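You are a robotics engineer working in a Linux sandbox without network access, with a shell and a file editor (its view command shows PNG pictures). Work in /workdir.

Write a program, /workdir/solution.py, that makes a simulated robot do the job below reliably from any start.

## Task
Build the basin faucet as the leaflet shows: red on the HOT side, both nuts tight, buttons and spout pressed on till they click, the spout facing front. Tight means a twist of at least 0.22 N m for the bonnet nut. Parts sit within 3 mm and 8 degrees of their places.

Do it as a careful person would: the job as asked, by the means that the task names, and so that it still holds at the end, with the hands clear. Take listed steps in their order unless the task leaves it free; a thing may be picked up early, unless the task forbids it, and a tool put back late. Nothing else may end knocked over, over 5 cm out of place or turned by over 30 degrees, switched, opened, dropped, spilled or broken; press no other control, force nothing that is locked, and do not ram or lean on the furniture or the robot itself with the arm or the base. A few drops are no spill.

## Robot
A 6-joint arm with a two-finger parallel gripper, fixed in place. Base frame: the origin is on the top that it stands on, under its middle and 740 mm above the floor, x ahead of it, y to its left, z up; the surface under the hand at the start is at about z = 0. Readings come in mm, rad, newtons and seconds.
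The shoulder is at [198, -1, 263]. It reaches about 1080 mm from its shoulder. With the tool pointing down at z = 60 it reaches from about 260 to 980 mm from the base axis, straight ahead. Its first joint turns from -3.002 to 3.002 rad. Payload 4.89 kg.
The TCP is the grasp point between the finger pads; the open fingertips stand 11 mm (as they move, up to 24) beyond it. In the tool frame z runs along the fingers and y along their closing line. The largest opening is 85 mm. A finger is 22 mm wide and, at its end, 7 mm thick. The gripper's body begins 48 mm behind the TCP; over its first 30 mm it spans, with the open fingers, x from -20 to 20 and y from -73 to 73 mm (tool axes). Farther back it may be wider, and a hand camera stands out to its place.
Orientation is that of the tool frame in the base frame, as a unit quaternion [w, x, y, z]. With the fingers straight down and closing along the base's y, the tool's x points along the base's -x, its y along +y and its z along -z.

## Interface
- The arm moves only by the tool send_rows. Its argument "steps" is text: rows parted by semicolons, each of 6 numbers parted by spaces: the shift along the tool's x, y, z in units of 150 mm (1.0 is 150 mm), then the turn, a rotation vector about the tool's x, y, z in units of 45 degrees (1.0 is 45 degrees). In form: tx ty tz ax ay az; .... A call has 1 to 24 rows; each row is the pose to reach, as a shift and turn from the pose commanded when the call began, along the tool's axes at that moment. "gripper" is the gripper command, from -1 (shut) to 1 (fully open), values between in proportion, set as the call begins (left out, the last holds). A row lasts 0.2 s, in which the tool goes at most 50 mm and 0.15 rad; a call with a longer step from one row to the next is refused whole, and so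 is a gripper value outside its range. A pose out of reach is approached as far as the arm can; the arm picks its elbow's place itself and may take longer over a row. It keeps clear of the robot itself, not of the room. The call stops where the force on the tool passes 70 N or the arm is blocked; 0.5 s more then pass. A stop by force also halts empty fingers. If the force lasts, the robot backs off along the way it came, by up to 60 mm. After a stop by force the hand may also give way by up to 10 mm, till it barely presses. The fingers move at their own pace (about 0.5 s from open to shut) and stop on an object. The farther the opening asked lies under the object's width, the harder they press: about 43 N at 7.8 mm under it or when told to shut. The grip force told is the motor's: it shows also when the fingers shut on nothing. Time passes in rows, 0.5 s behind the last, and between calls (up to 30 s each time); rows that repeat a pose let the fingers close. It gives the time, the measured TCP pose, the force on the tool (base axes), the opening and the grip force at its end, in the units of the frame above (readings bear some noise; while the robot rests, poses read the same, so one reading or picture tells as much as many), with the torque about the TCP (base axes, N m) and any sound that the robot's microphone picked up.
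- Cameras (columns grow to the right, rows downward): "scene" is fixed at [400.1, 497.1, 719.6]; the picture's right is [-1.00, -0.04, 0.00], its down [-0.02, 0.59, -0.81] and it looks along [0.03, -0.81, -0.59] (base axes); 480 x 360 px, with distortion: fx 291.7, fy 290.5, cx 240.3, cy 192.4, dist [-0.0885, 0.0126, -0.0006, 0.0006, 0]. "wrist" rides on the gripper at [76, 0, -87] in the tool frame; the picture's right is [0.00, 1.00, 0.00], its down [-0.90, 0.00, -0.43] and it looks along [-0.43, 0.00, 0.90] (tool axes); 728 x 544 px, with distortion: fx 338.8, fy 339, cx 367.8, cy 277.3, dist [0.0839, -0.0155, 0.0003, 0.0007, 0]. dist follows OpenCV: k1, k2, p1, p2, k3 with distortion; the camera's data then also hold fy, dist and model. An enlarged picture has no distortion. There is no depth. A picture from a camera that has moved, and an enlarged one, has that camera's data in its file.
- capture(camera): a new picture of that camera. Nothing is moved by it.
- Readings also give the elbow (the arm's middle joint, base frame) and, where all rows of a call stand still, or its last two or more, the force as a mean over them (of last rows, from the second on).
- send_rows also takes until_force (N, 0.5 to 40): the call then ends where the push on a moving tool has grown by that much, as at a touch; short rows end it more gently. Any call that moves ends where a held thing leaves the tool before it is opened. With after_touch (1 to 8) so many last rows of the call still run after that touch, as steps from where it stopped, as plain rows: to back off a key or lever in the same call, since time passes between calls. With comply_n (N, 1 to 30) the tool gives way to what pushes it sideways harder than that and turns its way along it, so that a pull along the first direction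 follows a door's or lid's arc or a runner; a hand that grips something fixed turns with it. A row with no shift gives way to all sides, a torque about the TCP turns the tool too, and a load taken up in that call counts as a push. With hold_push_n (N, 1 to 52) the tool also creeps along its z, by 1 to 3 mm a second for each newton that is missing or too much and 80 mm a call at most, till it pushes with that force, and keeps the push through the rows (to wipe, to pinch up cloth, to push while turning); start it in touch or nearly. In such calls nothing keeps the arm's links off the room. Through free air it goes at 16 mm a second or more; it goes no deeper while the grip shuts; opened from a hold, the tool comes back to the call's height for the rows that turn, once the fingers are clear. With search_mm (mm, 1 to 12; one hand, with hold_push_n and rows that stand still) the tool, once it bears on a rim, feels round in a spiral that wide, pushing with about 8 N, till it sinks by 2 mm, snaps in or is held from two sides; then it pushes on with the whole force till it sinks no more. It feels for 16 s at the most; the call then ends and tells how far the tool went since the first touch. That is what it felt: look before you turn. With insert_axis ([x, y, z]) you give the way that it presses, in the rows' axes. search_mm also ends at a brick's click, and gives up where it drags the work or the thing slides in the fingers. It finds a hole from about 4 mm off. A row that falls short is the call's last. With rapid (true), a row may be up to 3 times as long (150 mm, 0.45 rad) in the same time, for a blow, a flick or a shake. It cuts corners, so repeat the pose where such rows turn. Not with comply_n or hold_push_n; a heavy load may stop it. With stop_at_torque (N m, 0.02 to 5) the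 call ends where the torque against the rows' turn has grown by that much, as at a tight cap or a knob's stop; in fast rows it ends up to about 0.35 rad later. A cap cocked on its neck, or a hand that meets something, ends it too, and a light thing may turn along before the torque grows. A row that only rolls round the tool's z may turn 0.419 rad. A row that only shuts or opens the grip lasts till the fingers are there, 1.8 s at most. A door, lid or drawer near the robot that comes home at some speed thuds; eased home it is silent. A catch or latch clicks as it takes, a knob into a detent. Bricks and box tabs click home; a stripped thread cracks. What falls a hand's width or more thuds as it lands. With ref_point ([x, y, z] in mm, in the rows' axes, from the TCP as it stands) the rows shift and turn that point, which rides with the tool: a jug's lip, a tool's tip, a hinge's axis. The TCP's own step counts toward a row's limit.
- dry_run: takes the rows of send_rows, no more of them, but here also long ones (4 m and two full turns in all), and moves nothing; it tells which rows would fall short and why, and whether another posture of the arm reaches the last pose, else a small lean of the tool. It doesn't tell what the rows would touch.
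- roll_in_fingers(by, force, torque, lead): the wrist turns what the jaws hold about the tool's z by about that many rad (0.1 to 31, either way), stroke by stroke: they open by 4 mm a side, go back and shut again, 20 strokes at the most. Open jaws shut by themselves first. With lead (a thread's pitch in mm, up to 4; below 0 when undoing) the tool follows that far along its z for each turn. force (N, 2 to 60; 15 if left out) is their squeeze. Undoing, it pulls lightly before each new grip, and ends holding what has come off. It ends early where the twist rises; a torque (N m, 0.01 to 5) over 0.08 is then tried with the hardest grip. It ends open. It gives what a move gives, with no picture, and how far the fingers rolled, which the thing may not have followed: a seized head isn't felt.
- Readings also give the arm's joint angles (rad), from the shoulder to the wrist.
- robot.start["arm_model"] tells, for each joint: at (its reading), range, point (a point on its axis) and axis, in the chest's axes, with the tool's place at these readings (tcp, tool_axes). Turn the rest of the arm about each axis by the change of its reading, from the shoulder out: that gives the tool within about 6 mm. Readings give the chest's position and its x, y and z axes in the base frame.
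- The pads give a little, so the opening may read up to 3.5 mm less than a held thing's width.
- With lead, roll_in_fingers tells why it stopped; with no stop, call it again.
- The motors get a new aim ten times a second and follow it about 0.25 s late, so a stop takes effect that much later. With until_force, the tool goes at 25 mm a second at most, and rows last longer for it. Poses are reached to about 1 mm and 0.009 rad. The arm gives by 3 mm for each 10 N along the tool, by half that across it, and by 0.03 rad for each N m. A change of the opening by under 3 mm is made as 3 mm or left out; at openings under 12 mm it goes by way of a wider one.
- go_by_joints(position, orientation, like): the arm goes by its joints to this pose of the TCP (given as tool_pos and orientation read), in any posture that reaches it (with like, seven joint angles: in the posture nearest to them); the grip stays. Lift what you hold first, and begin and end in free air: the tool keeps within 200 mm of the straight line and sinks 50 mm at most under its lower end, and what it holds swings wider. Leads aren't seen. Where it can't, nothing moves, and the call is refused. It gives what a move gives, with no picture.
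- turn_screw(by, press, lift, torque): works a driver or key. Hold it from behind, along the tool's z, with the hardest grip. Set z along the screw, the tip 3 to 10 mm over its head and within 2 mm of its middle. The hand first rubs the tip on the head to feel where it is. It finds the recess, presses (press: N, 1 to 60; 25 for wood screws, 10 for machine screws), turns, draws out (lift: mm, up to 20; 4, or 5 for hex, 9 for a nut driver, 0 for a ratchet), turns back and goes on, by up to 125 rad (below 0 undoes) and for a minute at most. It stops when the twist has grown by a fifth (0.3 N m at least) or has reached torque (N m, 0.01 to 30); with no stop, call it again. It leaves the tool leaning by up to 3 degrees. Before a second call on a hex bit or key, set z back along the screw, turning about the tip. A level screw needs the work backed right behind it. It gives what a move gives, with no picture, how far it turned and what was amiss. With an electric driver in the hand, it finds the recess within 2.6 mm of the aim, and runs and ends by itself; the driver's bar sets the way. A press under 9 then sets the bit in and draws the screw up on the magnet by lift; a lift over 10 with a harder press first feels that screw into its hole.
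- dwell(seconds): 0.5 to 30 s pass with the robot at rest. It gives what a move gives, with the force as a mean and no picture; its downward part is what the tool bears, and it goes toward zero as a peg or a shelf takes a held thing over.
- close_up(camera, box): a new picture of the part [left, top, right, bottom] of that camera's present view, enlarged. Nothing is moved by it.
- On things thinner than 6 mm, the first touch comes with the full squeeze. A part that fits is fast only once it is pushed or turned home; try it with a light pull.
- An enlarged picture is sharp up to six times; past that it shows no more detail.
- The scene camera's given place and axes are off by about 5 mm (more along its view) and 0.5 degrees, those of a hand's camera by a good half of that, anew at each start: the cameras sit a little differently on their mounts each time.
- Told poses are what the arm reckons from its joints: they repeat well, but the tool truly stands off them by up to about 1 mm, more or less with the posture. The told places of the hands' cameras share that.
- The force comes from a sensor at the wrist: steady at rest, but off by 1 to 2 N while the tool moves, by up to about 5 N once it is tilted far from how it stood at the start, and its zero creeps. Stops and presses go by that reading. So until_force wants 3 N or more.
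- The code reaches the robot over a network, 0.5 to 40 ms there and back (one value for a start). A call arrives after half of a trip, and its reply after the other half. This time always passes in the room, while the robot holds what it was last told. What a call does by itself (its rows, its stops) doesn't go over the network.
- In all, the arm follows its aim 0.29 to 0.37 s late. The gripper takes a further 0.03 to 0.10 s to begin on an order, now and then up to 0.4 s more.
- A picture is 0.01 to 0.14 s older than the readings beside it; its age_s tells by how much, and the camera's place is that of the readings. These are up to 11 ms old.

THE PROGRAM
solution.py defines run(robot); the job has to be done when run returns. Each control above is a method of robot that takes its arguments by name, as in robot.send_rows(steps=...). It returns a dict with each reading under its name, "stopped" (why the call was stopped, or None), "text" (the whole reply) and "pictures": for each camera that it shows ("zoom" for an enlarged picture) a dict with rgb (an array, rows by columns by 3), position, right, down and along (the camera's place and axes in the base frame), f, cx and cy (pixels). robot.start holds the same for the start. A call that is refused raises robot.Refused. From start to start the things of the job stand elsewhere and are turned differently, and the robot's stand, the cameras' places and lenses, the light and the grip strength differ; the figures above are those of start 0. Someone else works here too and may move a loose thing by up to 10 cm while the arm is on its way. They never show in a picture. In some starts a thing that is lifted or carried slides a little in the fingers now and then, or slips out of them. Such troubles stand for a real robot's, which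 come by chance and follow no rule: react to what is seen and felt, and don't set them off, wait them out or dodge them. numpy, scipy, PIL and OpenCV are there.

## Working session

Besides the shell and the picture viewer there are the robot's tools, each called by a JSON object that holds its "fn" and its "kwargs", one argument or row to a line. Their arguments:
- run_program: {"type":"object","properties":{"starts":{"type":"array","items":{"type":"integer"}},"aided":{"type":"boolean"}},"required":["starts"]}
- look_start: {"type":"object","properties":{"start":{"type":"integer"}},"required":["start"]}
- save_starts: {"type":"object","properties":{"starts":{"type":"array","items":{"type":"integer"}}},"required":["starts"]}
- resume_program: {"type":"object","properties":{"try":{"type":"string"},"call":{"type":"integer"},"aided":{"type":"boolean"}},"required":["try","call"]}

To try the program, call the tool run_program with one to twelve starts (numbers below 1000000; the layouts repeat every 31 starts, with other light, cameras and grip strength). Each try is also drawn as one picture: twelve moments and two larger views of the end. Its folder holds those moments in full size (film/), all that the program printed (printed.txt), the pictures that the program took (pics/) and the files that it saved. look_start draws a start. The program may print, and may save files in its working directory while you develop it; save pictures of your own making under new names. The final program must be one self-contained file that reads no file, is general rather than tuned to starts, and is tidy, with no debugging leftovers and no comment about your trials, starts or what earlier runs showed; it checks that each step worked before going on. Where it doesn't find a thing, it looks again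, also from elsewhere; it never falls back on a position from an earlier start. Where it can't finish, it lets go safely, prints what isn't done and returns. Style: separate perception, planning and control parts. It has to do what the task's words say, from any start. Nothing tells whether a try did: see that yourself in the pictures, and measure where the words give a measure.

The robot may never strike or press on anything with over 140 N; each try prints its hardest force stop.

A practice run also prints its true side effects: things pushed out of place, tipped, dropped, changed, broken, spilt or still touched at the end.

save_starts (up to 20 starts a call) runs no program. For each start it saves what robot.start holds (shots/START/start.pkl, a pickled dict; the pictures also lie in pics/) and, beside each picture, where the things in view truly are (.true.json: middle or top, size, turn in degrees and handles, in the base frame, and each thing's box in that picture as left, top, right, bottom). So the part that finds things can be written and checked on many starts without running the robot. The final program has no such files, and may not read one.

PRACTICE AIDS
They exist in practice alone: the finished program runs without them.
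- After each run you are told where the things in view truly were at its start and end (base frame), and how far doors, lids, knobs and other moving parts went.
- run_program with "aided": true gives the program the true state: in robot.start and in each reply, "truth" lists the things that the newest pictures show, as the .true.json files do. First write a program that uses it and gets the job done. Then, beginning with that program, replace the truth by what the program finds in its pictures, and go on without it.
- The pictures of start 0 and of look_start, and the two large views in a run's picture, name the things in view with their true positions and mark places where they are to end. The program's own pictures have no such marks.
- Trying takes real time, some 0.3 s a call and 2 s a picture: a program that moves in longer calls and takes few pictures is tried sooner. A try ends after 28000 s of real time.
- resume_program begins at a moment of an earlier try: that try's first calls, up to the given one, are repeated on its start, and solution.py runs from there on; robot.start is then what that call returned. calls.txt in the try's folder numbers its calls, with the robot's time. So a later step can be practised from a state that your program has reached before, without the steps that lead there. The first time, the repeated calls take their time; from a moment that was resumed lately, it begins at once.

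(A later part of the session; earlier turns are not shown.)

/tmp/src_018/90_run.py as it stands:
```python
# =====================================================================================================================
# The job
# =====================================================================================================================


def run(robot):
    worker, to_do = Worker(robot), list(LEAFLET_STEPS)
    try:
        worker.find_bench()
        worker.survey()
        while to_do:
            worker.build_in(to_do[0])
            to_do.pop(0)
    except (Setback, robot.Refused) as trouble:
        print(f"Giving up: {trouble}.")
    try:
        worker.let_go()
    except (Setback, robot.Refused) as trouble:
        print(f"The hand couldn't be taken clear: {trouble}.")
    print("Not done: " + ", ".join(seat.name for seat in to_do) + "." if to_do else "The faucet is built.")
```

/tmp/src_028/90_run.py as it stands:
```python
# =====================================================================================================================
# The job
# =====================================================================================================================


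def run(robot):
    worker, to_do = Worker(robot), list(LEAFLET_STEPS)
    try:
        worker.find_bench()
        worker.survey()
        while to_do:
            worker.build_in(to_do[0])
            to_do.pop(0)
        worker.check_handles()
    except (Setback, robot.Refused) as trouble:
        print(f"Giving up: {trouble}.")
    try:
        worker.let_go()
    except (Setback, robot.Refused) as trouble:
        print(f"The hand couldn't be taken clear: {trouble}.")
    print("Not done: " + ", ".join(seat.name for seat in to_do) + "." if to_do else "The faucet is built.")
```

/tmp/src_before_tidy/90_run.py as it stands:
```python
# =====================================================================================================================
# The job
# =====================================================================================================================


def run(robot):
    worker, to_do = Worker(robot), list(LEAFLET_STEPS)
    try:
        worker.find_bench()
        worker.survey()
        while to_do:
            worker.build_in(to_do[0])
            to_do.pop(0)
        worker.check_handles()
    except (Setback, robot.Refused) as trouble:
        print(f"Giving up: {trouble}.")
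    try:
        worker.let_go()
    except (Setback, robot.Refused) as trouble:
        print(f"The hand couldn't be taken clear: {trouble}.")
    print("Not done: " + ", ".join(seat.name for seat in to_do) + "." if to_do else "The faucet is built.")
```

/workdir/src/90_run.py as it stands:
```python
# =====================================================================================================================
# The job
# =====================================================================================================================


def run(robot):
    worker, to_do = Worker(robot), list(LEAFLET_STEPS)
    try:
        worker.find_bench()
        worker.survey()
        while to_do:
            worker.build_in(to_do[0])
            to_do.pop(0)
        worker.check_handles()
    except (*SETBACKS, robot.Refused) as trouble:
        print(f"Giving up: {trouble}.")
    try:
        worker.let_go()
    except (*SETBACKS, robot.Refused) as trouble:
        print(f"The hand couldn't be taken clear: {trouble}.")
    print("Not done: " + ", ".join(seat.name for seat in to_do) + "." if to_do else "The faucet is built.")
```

{"fn": "run_program", "kwargs": {
  "starts": [247,237,238,239,241,243],
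  "aided": true
}}

```text
start 247: the program ran to its end; ended at 991 s after 665 calls; force stops 0; side effects: none; picture: runs/074_start247/film.png
truly, at the start (base frame, mm): valve cartridge middle [771.0, -297.0, 37.0], turned 78.0 degrees; trim cover middle [202.0, -513.0, 17.0], turned 132.0 degrees; cross handle middle [484.0, -434.0, 9.0], turned 15.0 degrees; valve cartridge middle [886.0, -204.0, 37.0], turned 74.0 degrees; trim cover middle [594.0, -381.0, 17.0], turned 108.0 degrees; cross handle middle [336.0, -439.0, 9.0], turned 81.0 degrees; spout seal middle [591.0, -115.0, 5.0], turned -66.0 degrees; lift rod middle [848.0, -391.0, 63.0], turned 166.0 degrees; bonnet nut middle [707.0, -148.0, 7.0], turned -151.0 degrees; index button middle [393.0, -317.0, 8.0], turned -151.0 degrees; bonnet nut middle [830.0, -301.0, 7.0], turned 4.0 degrees; index button middle [512.0, -349.0, 8.0], turned 113.0 degrees; swan spout middle [786.0, -419.0, 98.0], turned -14.0 degrees
truly, at the end (base frame, mm): valve cartridge middle [771.0, -297.0, 37.0], turned 78.0 degrees; trim cover middle [202.0, -513.0, 17.0], turned 132.0 degrees; cross handle middle [484.0, -434.0, 9.0], turned 15.0 degrees; valve cartridge middle [886.0, -204.0, 37.0], turned 74.0 degrees; trim cover middle [594.0, -381.0, 17.0], turned 108.0 degrees; cross handle middle [336.0, -439.0, 9.0], turned 81.0 degrees; spout seal middle [549.0, -61.0, 5.0], turned 164.0 degrees; lift rod middle [848.0, -391.0, 63.0], turned 166.0 degrees; bonnet nut middle [707.0, -148.0, 7.0], turned -151.0 degrees; index button middle [393.0, -317.0, 8.0], turned -151.0 degrees; bonnet nut middle [830.0, -301.0, 7.0], turned 4.0 degrees; index button middle [512.0, -349.0, 8.0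], turned 113.0 degrees; swan spout middle [786.0, -419.0, 98.0], turned -14.0 degrees; leaflet middle [550.0, -592.0, 133.0], turned -179.0 degrees; valve rack middle [874.0, -397.0, 22.0], turned 166.0 degrees

start 237: the program ran to its end; ended at 722 s after 429 calls; force stops 0; side effects: none; picture: runs/074_start237/film.png
truly, at the start (base frame, mm): valve cartridge middle [797.0, -430.0, 37.0], turned -38.0 degrees; trim cover middle [138.0, -414.0, 17.0], turned -145.0 degrees; cross handle middle [226.0, -319.0, 9.0], turned -65.0 degrees; valve cartridge middle [474.0, -429.0, 37.0], turned -64.0 degrees; trim cover middle [273.0, -195.0, 17.0], turned -178.0 degrees; cross handle middle [118.0, -304.0, 9.0], turned 104.0 degrees; spout seal middle [791.0, -195.0, 5.0], turned 10.0 degrees; bonnet nut middle [638.0, -221.0, 7.0], turned -153.0 degrees; index button middle [288.0, -427.0, 8.0], turned 16.0 degrees; bonnet nut middle [711.0, -126.0, 7.0], turned 172.0 degrees; index button middle [393.0, -370.0, 8.0], turned 3.0 degrees; swan spout middle [669.0, -394.0, 98.0], turned 18.0 degrees
truly, at the end (base frame, mm): valve cartridge middle [797.0, -430.0, 37.0], turned -38.0 degrees; trim cover middle [138.0, -414.0, 17.0], turned -145.0 degrees; cross handle middle [226.0, -319.0, 9.0], turned -65.0 degrees; valve cartridge middle [474.0, -429.0, 37.0], turned -64.0 degrees; trim cover middle [273.0, -195.0, 17.0], turned -178.0 degrees; cross handle middle [118.0, -304.0, 9.0], turned 104.0 degrees; spout seal middle [450.0, -280.0, 55.0], turned 66.0 degrees; bonnet nut middle [638.0, -221.0, 7.0], turned -153.0 degrees; index button middle [288.0, -427.0, 8.0], turned 16.0 degrees; index button middle [393.0,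 -370.0, 8.0], turned 3.0 degrees; swan spout middle [669.0, -394.0, 98.0], turned 18.0 degrees; valve rack middle [731.0, -329.0, 22.0], turned -162.0 degrees; leaflet middle [450.0, -588.0, 133.0], turned 180.0 degrees

start 238: the program ran to its end; ended at 1000 s after 663 calls; force stops 0; side effects: none; picture: runs/074_start238/film.png
truly, at the start (base frame, mm): valve cartridge middle [926.0, -188.0, 37.0], turned -147.0 degrees; trim cover middle [400.0, -330.0, 17.0], turned -3.0 degrees; cross handle middle [456.0, -415.0, 9.0], turned 35.0 degrees; valve cartridge middle [570.0, -349.0, 37.0], turned 111.0 degrees; trim cover middle [279.0, -200.0, 17.0], turned -77.0 degrees; cross handle middle [277.0, -527.0, 9.0], turned 98.0 degrees; spout seal middle [619.0, -117.0, 5.0], turned 110.0 degrees; lift rod middle [867.0, -388.0, 63.0], turned 142.0 degrees; bonnet nut middle [682.0, -321.0, 7.0], turned 150.0 degrees; index button middle [307.0, -353.0, 8.0], turned -75.0 degrees; bonnet nut middle [775.0, -165.0, 7.0], turned -171.0 degrees; index button middle [308.0, -267.0, 8.0], turned 31.0 degrees; swan spout middle [799.0, -388.0, 98.0], turned -39.0 degrees
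truly, at the end (base frame, mm): valve cartridge middle [926.0, -188.0, 37.0], turned -147.0 degrees; trim cover middle [400.0, -330.0, 17.0], turned -3.0 degrees; cross handle middle [456.0, -415.0, 9.0], turned 35.0 degrees; valve cartridge middle [570.0, -349.0, 37.0], turned 111.0 degrees; trim cover middle [279.0, -200.0, 17.0], turned -77.0 degrees; cross handle middle [277.0, -527.0, 9.0], turned 98.0 degrees; spout seal middle [513.0, -227.0, 41.0], turned -5.0 degrees; bonnet nut middle [682.0, -321.0, 7.0], turned 150.0 degrees; index button middle [307.0, -353.0, 8.0], turned -75.0 degrees; bonnet nut middle [775.0, -165.0, 7.0], turned -171.0 degrees; index button middle [308.0, -267.0, 8.0], turned 31.0 degrees; swan spout middle [799.0, -388.0, 98.0], turned -39.0 degrees; leaflet middle [546.0, -592.0, 133.0], turned 177.0 degrees; valve rack middle [888.0, -404.0, 22.0], turned 142.0 degrees

start 239: the program ran to its end; ended at 994 s after 555 calls; force stops 0; side effects: none; picture: runs/074_start239/film.png
truly, at the start (base frame, mm): valve cartridge middle [687.0, -149.0, 37.0], turned 157.0 degrees; trim cover middle [609.0, -130.0, 17.0], turned -130.0 degrees; cross handle middle [603.0, -437.0, 9.0], turned 87.0 degrees; valve cartridge middle [817.0, -210.0, 37.0], turned -33.0 degrees; trim cover middle [422.0, -394.0, 17.0], turned 53.0 degrees; cross handle middle [456.0, -151.0, 9.0], turned -128.0 degrees; spout seal middle [836.0, -124.0, 5.0], turned 71.0 degrees; lift rod middle [786.0, -364.0, 63.0], turned 176.0 degrees; bonnet nut middle [711.0, -209.0, 7.0], turned 172.0 degrees; index button middle [244.0, -300.0, 8.0], turned 28.0 degrees; bonnet nut middle [719.0, -82.0, 7.0], turned -174.0 degrees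; index button middle [561.0, -376.0, 8.0], turned -69.0 degrees; swan spout middle [729.0, -402.0, 98.0], turned -4.0 degrees
truly, at the end (base frame, mm): valve cartridge middle [687.0, -149.0, 37.0], turned 157.0 degrees; trim cover middle [609.0, -130.0, 17.0], turned -130.0 degrees; cross handle middle [603.0, -437.0, 9.0], turned 87.0 degrees; valve cartridge middle [817.0, -210.0, 37.0], turned -33.0 degrees; trim cover middle [422.0, -394.0, 17.0], turned 53.0 degrees; cross handle middle [456.0, -151.0, 9.0], turned -128.0 degrees; spout seal middle [539.0, -147.0, 5.0], turned 4.0 degrees; lift rod middle [786.0, -364.0, 63.0], turned 176.0 degrees; bonnet nut middle [711.0, -209.0, 7.0], turned 172.0 degrees; index button middle [244.0, -300.0, 8.0], turned 28.0 degrees; bonnet nut middle [719.0, -82.0, 7.0], turned -174.0 degrees; index button middle [561.0, -376.0, 8.0], turned -69.0 degrees; swan spout middle [729.0, -402.0, 98.0], turned -4.0 degrees; valve rack middle [812.0, -365.0, 22.0], turned 176.0 degrees; leaflet middle [573.0, -611.0, 133.0], turned 179.0 degrees

start 241: the program ran to its end; ended at 1003 s after 573 calls; force stops 0; side effects: none; picture: runs/074_start241/film.png
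truly, at the start (base frame, mm): valve cartridge middle [703.0, -191.0, 37.0], turned 159.0 degrees; trim cover middle [522.0, -102.0, 17.0], turned -109.0 degrees; cross handle middle [553.0, -399.0, 9.0], turned -57.0 degrees; valve cartridge middle [621.0, -420.0, 37.0], turned 85.0 degrees; trim cover middle [211.0, -335.0, 17.0], turned -112.0 degrees; cross handle middle [320.0, -274.0, 9.0], turned 55.0 degrees; spout seal middle [677.0, -329.0, 5.0], turned 54.0 degrees; lift rod middle [852.0, -317.0, 63.0], turned -161.0 degrees; bonnet nut middle [727.0, -88.0, 7.0], turned -180.0 degrees; index button middle [285.0, -488.0, 8.0], turned 163.0 degrees; bonnet nut middle [801.0, -106.0, 7.0], turned -162.0 degrees; swan spout middle [815.0, -374.0, 98.0], turned 19.0 degrees
truly, at the end (base frame, mm): valve cartridge middle [703.0, -191.0, 37.0], turned 159.0 degrees; trim cover middle [522.0, -102.0, 17.0], turned -109.0 degrees; cross handle middle [553.0, -399.0, 9.0], turned -57.0 degrees; valve cartridge middle [621.0, -420.0, 37.0], turned 85.0 degrees; trim cover middle [211.0, -335.0, 17.0], turned -112.0 degrees; cross handle middle [320.0, -274.0, 9.0], turned 55.0 degrees; spout seal middle [579.0, -241.0, 55.0], turned 91.0 degrees; lift rod middle [852.0, -317.0, 63.0], turned -161.0 degrees; bonnet nut middle [727.0, -88.0, 7.0], turned -180.0 degrees; bonnet nut middle [801.0, -106.0, 7.0], turned -162.0 degrees; index button middle [461.0, -400.0, 8.0], turned 161.0 degrees; swan spout middle [815.0, -374.0, 98.0], turned 19.0 degrees; leaflet middle [635.0, -576.0, 133.0], turned -177.0 degrees; valve rack middle [877.0, -308.0, 22.0], turned -161.0 degrees

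start 243: the program ran to its end; ended at 577 s after 294 calls; force stops 0; side effects: none; picture: runs/074_start243/film.png
truly, at the start (base frame, mm): valve cartridge middle [912.0, -116.0, 37.0], turned -160.0 degrees; trim cover middle [549.0, -394.0, 17.0], turned 168.0 degrees; cross handle middle [482.0, -106.0, 9.0], turned -156.0 degrees; valve cartridge middle [736.0, -267.0, 14.0], turned 75.0 degrees; trim cover middle [312.0, -393.0, 17.0], turned -52.0 degrees; cross handle middle [356.0, -246.0, 9.0], turned 106.0 degrees; spout seal middle [626.0, -90.0, 5.0], turned 37.0 degrees; lift rod middle [805.0, -313.0, 63.0], turned 176.0 degrees; bonnet nut middle [680.0, -72.0, 7.0], turned -172.0 degrees; bonnet nut middle [749.0, -137.0, 7.0], turned -174.0 degrees; swan spout middle [748.0, -350.0, 98.0], turned -5.0 degrees
truly, at the end (base frame, mm):
```

```bash
cd /workdir; cp dev/clean_070.py solution.py; grep -H "MEAS" runs/074*/trace.txt | sed 's/runs.074_start//; s/.trace.txt//; s/\[.*\] MEAS//' | cut -c1-160
```

```text
237: table: planned z 26.5 tips above table when shut 3.2 F 0.5
237: A 1 -1.0 w22.7 err+0.2,-0.1 on(z77,d1,t17) HOME
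237: B 1 -2.2 w22.7 err+0.1,+0.3 on(z77,d1,t22) HOME
237: C 1 -1.0 w22.7 err+0.1,+0.1 on(z77,d2,t25) HOME
237: A 0 1.6 w22.7 err-0.1,-0.2 on(z77,d2,t26) HOME
237: B 1 -2.2 w23.0 err+0.6,+0.1 OFF(z55,d26)
237: setback there was no room to take the seal
238: table: planned z 26.7 tips above table when shut 2.9 F 0.6
238: A 0 2.2 w22.8 err-0.2,+0.0 on(z77,d3,t30) HOME
238: B -1 1.6 w23.1 err+0.3,+0.0 on(z77,d2,t27) HOME
238: C 0 -2.2 w23.1 err-0.2,+0.5 on(z77,d2,t19) HOME
238: setback the seal slipped out of the fingers
238: B 0 -2.2 w22.8 err+0.2,+0.2 on(z77,d2,t153) HOME
238: C 0 1.0 w23.1 err+0.1,-0.1 on(z77,d2,t153) on(z77,d2,t156) HOME
238: A 1 -2.2 w23.1 err+0.3,+0.6 on(z77,d1,t163) on(z76,d1,t169) on(z76,d1,t169) on(z76,d1,t169) HOME
238: B 1 -1.0 w22.4 err+0.3,+0.7 on(z77,d2,t155) on(z77,d1,t157) on(z77,d1,t157) on(z77,d1,t157) on(z77,d1,t157)
238: C 1 2.2 w23.1 err+0.0,+0.3 OFF(z41,d45)
239: table: planned z 27.9 tips above table when shut 2.8 F 1.3
239: A 0 2.2 w23.0 err+0.4,+0.2 on(z77,d1,t22) HOME
239: B 0 -2.2 w23.0 err+0.6,+0.5 on(z77,d2,t26) HOME
239: C 1 -1.0 w22.6 err+0.6,+0.0 on(z77,d1,t20) HOME
239: A 1 1.0 w23.0 err+0.2,+0.4 on(z77,d1,t16) HOME
239: B -1 -2.2 w22.6 err+0.1,+0.0 on(z77,d4,t35) HOME
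239: C 0 2.2 w23.0 err+0.4,+0.2 OFF(z63,d13)
239: setback there was no room to take the seal
241: table: planned z 28.0 tips above table when shut 3.8 F 0.8
241: A -1 1.0 w23.1 err+0.2,+0.1 on(z77,d1,t23) HOME
241: B 1 1.0 w23.4 err+1.0,+0.3 on(z77,d1,t25) HOME
241: C 1 -1.6 w23.1 err+0.4,+0.2 on(z75,d1,t11) HOME
241: A 0 2.2 w22.8 err+0.7,+0.2 on(z77,d1,t27) HOME
241: B 1 2.2 w23.1 err-0.1,+0.3 on(z77,d1,t26) HOME
241: C -1 -2.2 w23.1 err+0.6,+0.0 on(z77,d3,t31) HOME
241: A 0 2.2 w23.1 err-0.1,-0.1 OFF(z55,d31)
241: setback there is no room to get at the seal
243: table: planned z 27.5 tips above table when shut 3.5 F 1.1
243: A 1 1.6 w22.6 err-0.1,+0.3 on(z78,d1,t26) HOME
243: B -1 1.6 w23.3 err+0.2,-0.1 OFF(z5,d72)
243: setback the seal slipped out of the fingers
243: setback there is no room to get at the seal
247: table: planned z 28.0 tips above table when shut 3.6 F 0.3
247: A 0 -2.2 w23.5 err-0.4,+0.5 on(z77,d2,t24) HOME
247: B 0 1.6 w22.8 err-0.2,+0.0 on(z77,d3,t25) HOME
247: C 0 1.0 w22.8 err-0.4,+0.2 on(z77,d3,t26) HOME
247: A 0 2.2 w22.8 err+0.0,-0.5 on(z75,d1,t10) HOME
247: B 0 -1.0 w23.5 err-0.1,+0.5 HOME
247: C 0 1.0 w23.5 err+0.1,-0.4 on(z77,d2,t14) HOME
247: A 0 1.6 w22.8 err-0.1,+0.4 HOME
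247: B 0 -2.2 w22.8 err+0.0,+0.2 on(z77,d3,t33) HOME
247: setback the seal slipped out of the fingers
```

```bash
cd /workdir; ls; ls dev src; wc -l src/*.py; cat dev/mk.sh
```

```text
dev
pics
runs
shots
solution.py
src
start0
v
dev:
base.py
clean_060.py
clean_065.py
clean_070.py
collect.py
dbg.py
det.py
e1.py
e10.py
e11.py
e12.py
e13.py
e14.py
e15.py
e16.py
e17.py
e18.py
e19.py
e2.py
e20.py
e21.py
e22.py
e23.py
e24.py
e25.py
e26.py
e27.py
e28.py
e29.py
e3.py
e30.py
e31.py
e32.py
e33.py
e34.py
e35.py
e36.py
e37.py
e4.py
e5.py
e6.py
e7.py
e8.py
e9.py
ends.py
ex.py
layouts.pkl
lg.py
mk.sh
mont.py
p.py
p1.py
p2.py
p3.py
plan_all.py
plan_test.py
plotlay.py
q1.py
q2.py
q3.py
scan.py
scan2.py
sol.py
state7.pkl
t1.py
t10.py
t11.py
t12.py
t13.py
t14.py
t15.py
t16.py
t17.py
t18.py
t19.py
t2.py
t20.py
t21.py
t22.py
t23.py
t24.py
t25.py
t26.py
t27.py
t28.py
t29.py
t3.py
t30.py
t31.py
t32.py
t33.py
t34.py
t35.py
t36.py
t37.py
t38.py
t39.py
t4.py
t40.py
t41.py
t42.py
t43.py
t44.py
t45.py
t5.py
t6.py
t7.py
t8.py
t9.py
tools.py
tr.sh
unused.py
vis.py
x_btn.py
x_fault.py
x_meas.py
x_resume.py
x_resume2.py
x_rod.py
x_seal.py
x_sq.py
x_state.py

src:
00_head.py
10_shapes.py
20_view.py
25_fit.py
30_overhead.py
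40_parts.py
45_bench.py
50_kinematics.py
55_planning.py
70_arm.py
80_skills.py
90_run.py
   123 src/00_head.py
   294 src/10_shapes.py
   150 src/20_view.py
   169 src/25_fit.py
   134 src/30_overhead.py
   335 src/40_parts.py
   130 src/45_bench.py
   108 src/50_kinematics.py
   393 src/55_planning.py
   160 src/70_arm.py
   573 src/80_skills.py
    21 src/90_run.py
  2590 total
#!/bin/bash
# usage: mk.sh [extra file]  -> builds lib (dev/sol.py) and solution.py
cd /workdir; cat src/[0-8]*.py > dev/sol.py; [ -f src/90_run.py ] && cat src/90_run.py >> dev/sol.py
cp dev/sol.py solution.py
for f in "$@"; do cat $f >> solution.py; done
python3 -c "import ast;ast.parse(open('/workdir/solution.py').read())"
```

```bash
cd /workdir; cat src/80_skills.py | head -520
```

```text
# =====================================================================================================================
# Control: looking, taking and fitting
# =====================================================================================================================

HIGH = 360.0  # above everything on the bench
CALIBRATION_POSES = ((0, HIGH, 0.0), (0, 230, 0.0), (0, 230, 2.1), (0, 230, -2.1), (90, 300, -1.0))  # x, z, roll
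SURVEY_SPOTS = ((250, -170), (-250, -170), (-250, 130), (250, 130))
SEARCH_SPOTS = ((0, 120), (-300, 280), (-430, 30), (-300, -100), (0, -80), (300, -100), (430, 30), (300, 280))
SEAL_GRIP = 22.8
TIGHT_TWIST, LEAST_TWIST = 0.3, 0.25  # N m
ATTEMPTS, MOST_SEARCHES = 12, 12  # for each step of the leaflet
MOST_PRESS = 50.0
MOST_RISE, MOST_SKEW, MOST_LEAN = 3.2, 0.07, 0.062
CLICKS, SNAP_FITS = ("snap", "click"), ("red button", "blue button", "spout")


class Worker:
    """The robot at its bench, with what it knows and what it holds."""

    def __init__(self, robot):
        self.arm = Arm(robot)
        self.camera = Camera(robot, self.arm)
        self.kinematics = self.arm.kinematics
        self.bench, self.grasp = None, None
        self.failed_grasps, self.searches, self.been_to_seat, self.doubted = 0, 0, False, np.eye(4)

    def planner(self, without=None):
        return Planner(self.bench, self.kinematics, self.arm.aim, without)

    def move(self, poses, opening=None):
        if not self.arm.follow(poses, opening):
            raise Setback(f"the arm stopped on its way ({self.arm.stopped})")

    def route_to(self, tool, opening=None):
        return self.planner().space.route(self.arm.aim, tool, max(round(self.arm.opening), opening or 0),
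                                          self.grasp and self.grasp.load)

    def travel(self, tool, opening=None):
        self.move(self.route_to(tool, opening), opening)

    def look_from(self, tool, opening=None):
        """Goes to a viewpoint, or as near to it as the arm gets."""
        self.arm.follow(self.route_to(tool, opening), opening)

    def go_straight(self, tool, step=30.0):
        self.move(paced([self.arm.aim, tool], step, 0.12))

    def rise_clear(self):
        self.arm.line(self.kinematics.within_reach(shifted(self.arm.aim, (HIGH - self.arm.aim[2, 3]) * Z)))

    # ----- Looking -----------------------------------------------------------------------------------------------

    def find_bench(self):
        """Finds the faucet's body and calibrates the hand camera on it."""
        arm, kinematics = self.arm, self.kinematics
        guesses = [pose[:3, 3] for pose in body_guesses([self.camera.scene])]
        start = heading(arm.pose[:3, 3] - kinematics.shoulder)
        ring = [kinematics.shoulder + 550 * level(start + swing) for swing in np.arange(0.4, 2.5, 0.5)]
        self.rise_clear()
        for place in guesses + ring:
            over = pointing_down((*place[:2], HIGH), heading(place - kinematics.shoulder))
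            arm.follow(kinematics.sweep(arm.aim, kinematics.within_reach(over)), MOST_OPENING)
            body = find_body(self.camera.wide(), place)
            if body is not None and self.calibrate(body):
                return
        raise Setback("the faucet's body wasn't found")

    def calibrate(self, body):
        tools, views = [], []
        for x, z, roll in CALIBRATION_POSES:
            tool = self.kinematics.within_reach(self.kinematics.pose(carry(body, (x, 0, z)), -Z, roll))
            self.arm.follow(self.kinematics.sweep(self.arm.aim, tool))
            tools.append(self.arm.pose)
            views.append(self.camera.zoom(carry(body, 60 * Z), 90))
        self.rise_clear()
        error, mount, body = adjust_camera(views, body)
        if error > 0.35:
            return False
        self.camera.mount, self.bench = mount, Bench(body)
        self.arm.adopt_offset(reading_offset(tools, views))
        return True

    def look_down(self, spot, facing, height=HIGH):
        """A wide view from above a spot, which like the heading is given in the body's frame."""
        tool = self.bench.body @ pointing_down((*spot, height), facing)
        self.look_from(self.kinematics.within_reach(tool), MOST_OPENING)
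        return self.camera.wide()

    def survey(self):
        """Maps the bench."""
        bench, views = self.bench, []
        side = np.sign(carry(inverse(bench.body), self.arm.pose[:3, 3])[0]) or 1
        for facing in (np.pi / 2, np.pi / 4, 3 * np.pi / 4):
            views += [self.look_down((side * x, y), facing) for x, y in SURVEY_SPOTS]
            bench.leaflet = find_leaflet(views, bench.body)
            bench.update_rack(views, bench.body[:3, 3], 560)
            if bench.leaflet is not None and bench.rack is not None:
                break
        for view in views:
            bench.update(view, view.eye, 520)

    def search(self, kind, near):
        """Looks for a part round a place, then all over the table, then on the faucet's body and on the rack."""
        bench = self.bench
        for tool in self.planner().viewpoints(Part("nut", rigid(near * [1, 1, 0])), 260)[:3]:
            self.look_from(tool, MOST_OPENING)
            bench.update(self.camera.wide(), near, 330)
            if bench.candidates(kind):
                return
        self.searches += 1
        for facing, (x, y) in product((np.pi / 2, -np.pi / 2), SEARCH_SPOTS):
            view = self.look_down((x, y - 40 * np.sin(facing)), facing, 320)
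            if kind in RACKED:
                bench.update_rack([view], view.eye, 350)
            bench.update(view, view.eye, 450)
            if bench.candidates(kind):
                return
        for stand in (pose for pose in (bench.body, bench.rack) if pose is not None):
            for tool in self.planner().viewpoints(Part("nut", stand), 230)[:4]:
                self.look_from(tool, MOST_OPENING)
                bench.update_tops(self.camera.zoom(carry(stand, 30 * Z), 125), kind, stand[:3, 3])
            if bench.candidates(kind):
                return
        bench.passed_over.clear()
        if not bench.candidates(kind):
            raise Setback(f"no {kind} was found")

    def close_view(self, part):
        return self.camera.zoom(part.middle, part.shape.radius + 12)

    def sight(self, expected):
        """Goes over a loose part and measures it; None if it isn't there."""
        bench, kind = self.bench, expected.kind
        first, *others = self.planner(expected).viewpoints(expected, 75 if expected in bench.racked() else 125)[:3]
        self.look_from(first, 60)
        wide = self.camera.wide()
        if expected in bench.racked():
            bench.update_rack([wide], expected.middle, 300)
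        bench.update(wide, expected.middle, 220)
        part = min(bench.candidates(kind), key=lambda other: gap(other.pose, expected.pose), default=None)
        if part is None or gap(part.pose, expected.pose) > 50:
            return None
        views = [self.close_view(part)]
        seen = (way_up if part.lies_flat else pinpoint)(views[0], part)
        if kind in (*RACKED, "seal") or seen.lean > 0.1 or seen.score < 0.7 or self.failed_grasps:
            for tool in others:
                self.look_from(tool)
                views.append(self.close_view(part))
            fits = [fit_freely(views, way) for way in ([seen] if part.lies_flat else part.both_ways())]
            seen = max(fits, key=lambda fit: fit.score + 0.025 * fit.pose[:3, 2] @ expected.pose[:3, 2])
            if seen.score < max(0.38, seen.least_clear_score) and others and kind not in RACKED:
                propped = fit_propped(views, seen)
                seen = propped if propped.score > 0.45 and bench.fitted_at(propped) is None else seen
        if seen.score < seen.least_clear_score:
            bench.forget(part)
            bench.passed_over.append(part)
            return None
        part.pose = seen.pose
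        return part

    def find(self, kind):
        near = self.arm.pose[:3, 3]
        for _ in range(6):
            if not self.bench.candidates(kind):
                self.search(kind, near)
            expected = self.bench.candidates(kind)[0]
            part, near = self.sight(expected), expected.middle
            if part is not None:
                return part
        raise Setback(f"no {kind} was seen clearly")

    def views_of_seat(self, seat, most_rise):
        """Close views of a seat and of so much above it from one side after another, first from where the hand is."""
        pose, planner = seat.poses(self.bench.body, most_rise / 2)[0], self.planner()
        expected, here = Part(seat.kind, pose), self.arm.pose
        tools = planner.viewpoints(expected, 60)[:4]
        if gap(here, pose) < 30 and planner.space.hidden(expected, carry(here, CAMERA_AT)) < 0.4:
            tools = [None] + [tool for tool in tools if angle_between(tool[:3, 0], here[:3, 0]) > 0.5]
        for tool in tools:
            if tool is not None:
                self.look_from(tool, 60)
            yield self.camera.zoom(expected.middle, expected.shape.radius + most_rise / 2 + 8)

    def inspect(self, seat, most_rise=8):
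        """The part that stands on a seat or up to so far above it, if there is one. Unless it is clearly down, it is
        looked at from more sides, and the slender rod is felt for."""
        stances, views = seat.stances(self.bench.body), []
        for view in self.views_of_seat(seat, most_rise):
            views.append(view)
            part = (rod_in_guide(views, stances[0], most_rise) if seat.kind == "rod"
                    else part_on_axis(views, seat.kind, stances, most_rise))
            if part.score > 0.45 and self.is_down(part, seat) and (len(views) > 2 or seat.kind != "rod"):
                return part
        if seat.kind == "rod":
            return self.feel_for(part, seat)
        return part if part.score > 0.3 else None

    def feel_for(self, part, seat):
        """The part at the height at which the shut fingertips meet its top, if they do. They keep off the spout."""
        body, down = self.bench.body, shifted(part.pose, -self.rise(part, seat) * Z)
        x, y, z = carry(inverse(body) @ down, part.shape.top * Z)
        tool = self.reach_down(carry(body, (x, max(y, seat.at[1] - 1), z)), 0, 35)
        self.arm.line(shifted(tool, -5 * Z), 2.5, until_force=5)
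        rise = self.arm.pose[2, 3] - tool[2, 3]
        self.go_straight(shifted(tool, 45 * Z), 10)
        return replace(part, pose=shifted(down, rise * Z)) if -MOST_RISE < rise < seat.mouth + 3 else None

    def rise(self, part, seat):
        return carry(inverse(self.bench.body), part.pose[:3, 3])[2] - seat.at[2]

    def is_down(self, part, seat):
        """Whether a part is as far down as it goes before it is screwed or pressed on."""
        return part is not None and self.rise(part, seat) < MOST_RISE + (0 if seat.kind == "seal" else seat.rest)

    def is_home(self, part, seat):
        return part is not None and self.rise(part, seat) < MOST_RISE

    # ----- Taking and carrying -----------------------------------------------------------------------------------

    def take(self, part, seat):
        """Grips a part and lifts it. Each failure brings another grasp to the fore, and several another part."""
        arm, grasps = self.arm, self.planner(part).grasps(part, seat)
        first = self.failed_grasps % max(1, len(grasps))
        self.failed_grasps += 1
        if self.failed_grasps > 3:
            self.bench.passed_over.append(part)
        for grasp in grasps[first:] + grasps[:first]:
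            tool = grasp.tool_for(part.pose)
            way = self.route_to(standoff(tool, part), grasp.opening)
            if arm.can_follow([*way, tool]):
                break
        else:
            part.score /= 2
            if part in self.bench.loose and part not in self.bench.racked():
                self.drag_clear(part)
            raise Setback(f"there was no room to take the {part.kind}")
        self.move(way, grasp.opening)
        seen = self.last_look(part)
        tool = grasp.tool_for(seen.pose)
        outer = standoff(tool, seen)
        self.go_straight(outer)
        if not arm.line(tool, 5, until_force=6) and separation(arm.pose, tool) > 2.5:
            self.go_straight(outer)
            raise Setback(f"the fingers met something on their way to the {part.kind}")
        width = arm.pinch(SEAL_GRIP) if part.kind == "seal" else arm.grip(0)
        if abs(width + 0.5 - grasp.width) > 3.5:
            arm.grip(grasp.opening)
            self.go_straight(outer)
            raise Setback(f"the fingers closed to {width:.0f} mm and missed the {part.kind}")
        self.bench.forget(part)
        self.bench.passed_over.clear()
        self.grasp = replace(grasp, load=Part(part.kind, inverse(arm.pose) @ seen.pose), closed_to=width)
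        self.failed_grasps = 0
        if not seen.is_lying_chrome:
            self.check_load(3.5)
        lifted = shifted(arm.aim, 32 * (seen.pose[:3, 2] if seen.lean < 0.2 else Z))
        self.go_straight(outer if depth_under_plate(seen) else lifted, 12)

    def last_look(self, part):
        """The part as it is seen from just before it. If that look fails twice at one place, the earlier ones count."""
        seen = pinpoint(self.close_view(part), part)
        if seen.score > 0.25 and gap(seen.pose, part.pose) < 4:
            return seen
        if gap(self.doubted, part.pose) < 3:
            return part
        self.doubted = part.pose
        raise Setback(f"the {part.kind} is no longer where it was")

    def drag_clear(self, part):
        """Draws a hemmed-in part a little way towards the open with the shut fingertips."""
        arm = self.arm
        tool, way = self.planner(part).drag(part)
        self.travel(shifted(tool, 30 * Z), 0)
        if not arm.line(shifted(tool, -6 * Z), 2.5, until_force=4) and gap(arm.pose, tool) < 4:
            arm.push([shifted(arm.aim, reach * way) for reach in np.linspace(0, DRAG, 16)], 5)
        self.go_straight(shifted(arm.aim, 50 * Z), 10)

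    def held(self):
        return Part(self.grasp.load.kind, self.arm.pose @ self.grasp.load.pose)

    def check_load(self, leeway=1.8):
        """Looks how the held part sits in the hand and tells whether that is as before. A part that has slid will be
        set down and taken anew, but for one that can't stand on the table."""
        grasp, expected, tool, opening = self.grasp, self.held(), self.arm.pose, self.arm.opening
        view, tall = self.close_view(expected), expected.kind in RACKED
        seen, slid = fit_in_hand(view, expected, tool), fit_slipped(view, expected, tool)
        if opening < 1.5 or expected.kind == "seal" and max(seen.score, slid.score) < 0.2:
            self.grasp = None
            raise Setback(f"the {expected.kind} slipped out of the fingers")
        if expected.kind == "rod":  # its shaft is easily mistaken, and a slide along it is felt at the seat
            seen = slid = seen if seen.score > 0.7 else expected
        steady = (abs(opening - grasp.closed_to) < 0.9 and seen.score > 0.33
                  and np.linalg.norm(seen.middle - expected.middle) < leeway + tall
                  and (slid.score < seen.score + 0.25 or np.linalg.norm(slid.middle - expected.middle) < 4))
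        if not steady:
            grasp.can_fit, grasp.closed_to = tall and slid.score > 0.4, opening
            seen = slid if slid.score > 0.4 else Part(seen.kind, shifted(expected.pose, -SAG / 2 * Z))
        grasp.load = Part(seen.kind, inverse(tool) @ seen.pose)
        return steady

    def bring(self, seat):
        """Carries the held part to over its seat, or over a free spot if it has to be taken anew."""
        near = self.held().middle
        for _ in range(4):
            placing = self.planner().placing(self.grasp, seat, near)
            if placing is None:
                break
            hover = shifted(placing.pose, (seat.hover - placing.pose[2, 3] if placing.on_seat else 30) * Z)
            self.been_to_seat |= placing.on_seat
            self.travel(self.grasp.tool_for(hover))
            if not placing.on_seat or self.check_load():
                self.go_straight(self.grasp.tool_for(hover))
                return placing
            self.go_straight(shifted(self.arm.aim, SAG * Z))
        raise Setback(f"no way was found to set the {seat.kind} down")

    def set_down(self, placing):
        """Lowers the held part onto the table and lets go of it."""
        self.lower(placing.pose, 4, SAG)
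        self.bench.loose.append(Part(self.release(placing.opening).kind, placing.pose, LEAST_SCORE))

    # ----- Fitting -----------------------------------------------------------------------------------------------

    def height_over(self, pose):
        return self.held().pose[2, 3] - pose[2, 3]

    def lower(self, pose, push, beyond=3.5):
        """Lowers the held part to a pose and a little beyond, or till it bears with this force."""
        self.arm.shift(-(self.height_over(pose) + beyond) * Z, 4, until_force=push)

    def insert(self, seat, pose):
        """Lowers the held part onto its seat, feeling for the way in where it catches."""
        arm, slack = self.arm, max(2.5, 0.7 * seat.mouth - 1)
        if seat.kind == "seal":
            return self.lower(pose, 12, 0)
        self.lower(pose, 5)
        for reach in (0, 2, 3, 4):
            if abs(arm.opening - self.grasp.closed_to) > 1.5:
                raise Setback(f"the {seat.kind} slid in the fingers")
            height = self.height_over(pose)
            if height < 2.5 or reach and height < slack or arm.heard(*CLICKS):
                return
            if reach and seat.kind in RACKED and height > seat.mouth + 4:
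                self.allow_for_sag(height - seat.mouth)
                raise Setback(f"the {seat.kind} hangs {height - seat.mouth:.0f} mm lower than it was taken")
            if reach:
                arm.push([arm.aim] * 3, 12, search_mm=reach)
            self.lower(pose, 12 if reach else 7)
        if self.height_over(pose) > slack:
            self.grasp.can_fit = seat.kind == "spout"
            raise Setback(f"the {seat.kind} stuck {self.height_over(pose):.0f} mm above its seat")

    def allow_for_sag(self, sag):
        """Takes in that the held part has been felt to hang so much lower than it was thought to."""
        held = self.held()
        self.grasp.load = Part(held.kind, inverse(self.arm.pose) @ shifted(held.pose, -sag * Z))

    def lean_rod(self, pose):
        """Feels for both sides of the rod's guide, and sets the rod against one of them, where it stays upright
        instead of tipping across."""
        arm = self.arm
        off_axis = (carry(self.held().pose, KNOB.middle) - pose[:3, 3]) * [1, 1, 0]
        self.go_straight(shifted(arm.aim, 3 * Z - off_axis))
        middle, sideways, idle = arm.aim, arm.aim[:3, 1], arm.force
        for way in (-sideways, sideways):
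            for reach in (5.5, 7.5, 9.5):
                self.go_straight(shifted(middle, reach * way))
                if (idle - arm.force) @ way > 1.8:
                    break
            else:
                self.grasp.can_fit = False
                raise Setback("the rod missed its guide")
        self.go_straight(shifted(middle, 4 * sideways))
        arm.shift(-6 * Z, 3, until_force=5)

    def press(self, travel):
        """Pushes down, harder each time, till something clicks."""
        deepest = self.arm.aim[2, 3] - travel
        for push in (12, 20, 30, 40):
            if not self.arm.heard(*CLICKS):
                self.arm.shift((deepest - 0.4 * push - self.arm.aim[2, 3]) * Z, 2.5, until_force=push)
        if not self.arm.heard(*CLICKS):
            self.arm.push([self.arm.aim] * 15, MOST_PRESS)

    def release(self, opening):
        part, self.grasp = self.held(), None
        self.arm.grip(opening)
        self.go_straight(standoff(self.arm.aim, part))
        return part

    def reach_down(self, point, opening, height, without=None):
        """Brings the fingertips to so high over a point and returns the pose that has them at it."""
        tool = self.planner(without).fingertips_at(point, opening)[0]
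        self.travel(shifted(tool, height * Z), opening)
        return tool

    def press_button(self, button):
        """Presses a button home with the tips of the shut fingers."""
        tool = self.reach_down(carry(button.pose, (button.shape.top + 5) * Z), 0, 15, button)
        self.go_straight(tool)
        self.press(10)
        self.go_straight(shifted(tool, 25 * Z))

    def rub_seal_on(self):
        """Circles the shut fingertips on the spigot's end, which works a seal that has caught there over it."""
        arm = self.arm
        tool = self.reach_down(carry(self.bench.body, (*SPIGOT_AT, SPIGOT_TOP + 2)), 0, 25)
        arm.line(tool, 2.5, until_force=5)
        middle = arm.aim
        arm.push([shifted(middle, 3 * level(step * np.pi / 4)) for step in range(22)] + [middle] * 2, 10)
        self.go_straight(shifted(tool, 35 * Z), 10)

    def push_seal_down(self, seat):
        """Runs the fingertips down both sides of the spigot."""
        tool = self.reach_down(carry(self.bench.body, seat.at + SHAPES["seal"].top * Z), 19, 35)
        self.arm.line(tool, 3, until_force=8)
        self.go_straight(shifted(tool, 45 * Z), 10)

    def tighten(self, nut):
        """Runs a nut down its thread stroke by stroke and pulls it tight."""
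        arm, (band,) = self.arm, BANDS["nut"]
        middle, opening = carry(nut.pose, band.spot), band.width + 11
        start, stroke = self.planner(nut).stroke(middle, fingertip(band.width) - band.depth, opening)
        turned, twist, whole_way = 0.0, 0.0, 2 * np.pi * THREAD_LENGTH / THREAD_PITCH
        self.travel(shifted(start, 45 * Z), opening)
        arm.line(start, 5, until_force=6)
        while twist < LEAST_TWIST and turned < 2 * whole_way:
            arm.swing(middle, -swung(start, arm.aim))
            self.go_straight(shifted(start, -THREAD_LENGTH * min(1, turned / whole_way) * Z))
            idle = arm.twist_about(middle)
            if abs(arm.grip(band.width - 3) + 0.5 - band.width) > 2:
                arm.grip(opening)
                break
            ran_freely = arm.swing(middle, stroke - 0.15, stop_at_torque=0.15)
            if not ran_freely or turned > whole_way:
                twist = self.pull_tight(middle, stroke + 0.05 - swung(start, arm.aim), idle)
            turned += max(0.3, swung(start, arm.aim))
            arm.grip(opening)
        self.go_straight(shifted(arm.aim, 60 * Z))
        if twist < LEAST_TWIST:
            raise Setback("the nut didn't come tight")

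    def pull_tight(self, middle, most_angle, idle):
        """Turns the nut in small steps with a firm grip and returns its twist, beyond the sensor's idle reading. It
        gives up where the fingers slip, or where the nut runs freely for longer than a stop can have undone it."""
        arm, start, twists = self.arm, self.arm.aim, [0.0]
        arm.grip(0)
        while twists[-1] < TIGHT_TWIST and swung(start, arm.aim) < most_angle:
            arm.swing(middle, 0.01 if twists[-1] > 0.12 else 0.02)
            twists.append(arm.twist_about(middle) - idle)
            if len(twists) > (9 if twists[-1] > 0.12 else 25) and max(twists[-4:]) < max(twists[:-4]) + 0.02:
                break
        return twists[-1]

    def skew(self, part):
        """How far a fitted handle or the spout is turned from the way that the leaflet shows."""
        turn = heading(part.pose[:3, 0]) - heading(self.bench.body[:3, 0]) - FRONT
        return wrap(turn, np.pi / 2 if part.kind == "handle" else 2 * np.pi)

    def is_askew(self, part):
        return part is not None and part.kind in ("handle", "spout") and abs(self.skew(part)) > MOST_SKEW

    def needs_refitting(self, part):
        """Whether the rod has tipped across its guide, or the spout is loose or turned: it doesn't swivel."""
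        if part.kind == "rod":
            return part.score > 0.45 and part.lean > MOST_LEAN
        return part.kind == "spout" and (self.is_askew(part) or not self.arm.heard(*CLICKS))

    def square_up(self, handle):
        """Turns a fitted handle till its arms are square to the body."""
        arm, grasps = self.arm, self.planner(self.bench.fitted_at(handle)).ways_to_take(handle, 0.0)
        if not grasps:
            raise Setback("there is no room to turn the handle")
        tool = grasps[0].tool_for(handle.pose)
        self.travel(shifted(tool, 50 * Z), grasps[0].opening)
        arm.line(tool, 5, until_force=6)
        arm.grip(grasps[0].width - 3)
        arm.swing(handle.middle, self.skew(handle), stop_at_torque=0.3)
        arm.grip(grasps[0].opening)
        self.go_straight(shifted(arm.aim, 50 * Z))

    def put_on(self, seat, part):
        """Takes a part to its seat, by way of the table if it has to be gripped anew."""
        for _ in range(6):
            if self.grasp is None:
                self.take(part or self.find(seat.kind), seat)
            placing, part = self.bring(seat), None
            if placing.on_seat:
                break
            self.set_down(placing)
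        else:
            raise Setback(f"the {seat.kind} couldn't be taken in a way to fit it")
        self.insert(seat, placing.pose)
        if seat.kind == "spout":
            self.press(22)
        elif seat.kind == "rod":
            self.lean_rod(placing.pose)
        self.release(placing.opening)

    def make_fast(self, seat):
        """Sees to it that the part on a seat is home, square, and tight or clicked in."""
        part = self.inspect(seat)
        if seat.kind == "seal":
            for remedy in (self.rub_seal_on, partial(self.push_seal_down, seat)) * 2:
                if not self.is_home(part, seat):
                    remedy()
                    part = self.inspect(seat)
        for _ in range(3):
            if part is not None and self.needs_refitting(part):
                self.put_on(seat, part)
                part = self.inspect(seat)
        if not self.is_down(part, seat):
            raise Setback(f"the {seat.kind} isn't down on its seat")
        if seat.kind == "nut":
            self.tighten(part)
            part = self.inspect(seat)
        elif "button" in seat.kind and not self.arm.heard(*CLICKS):
            self.press_button(part)
            part = self.inspect(seat)
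        elif seat.kind == "handle" and self.is_askew(part):
```

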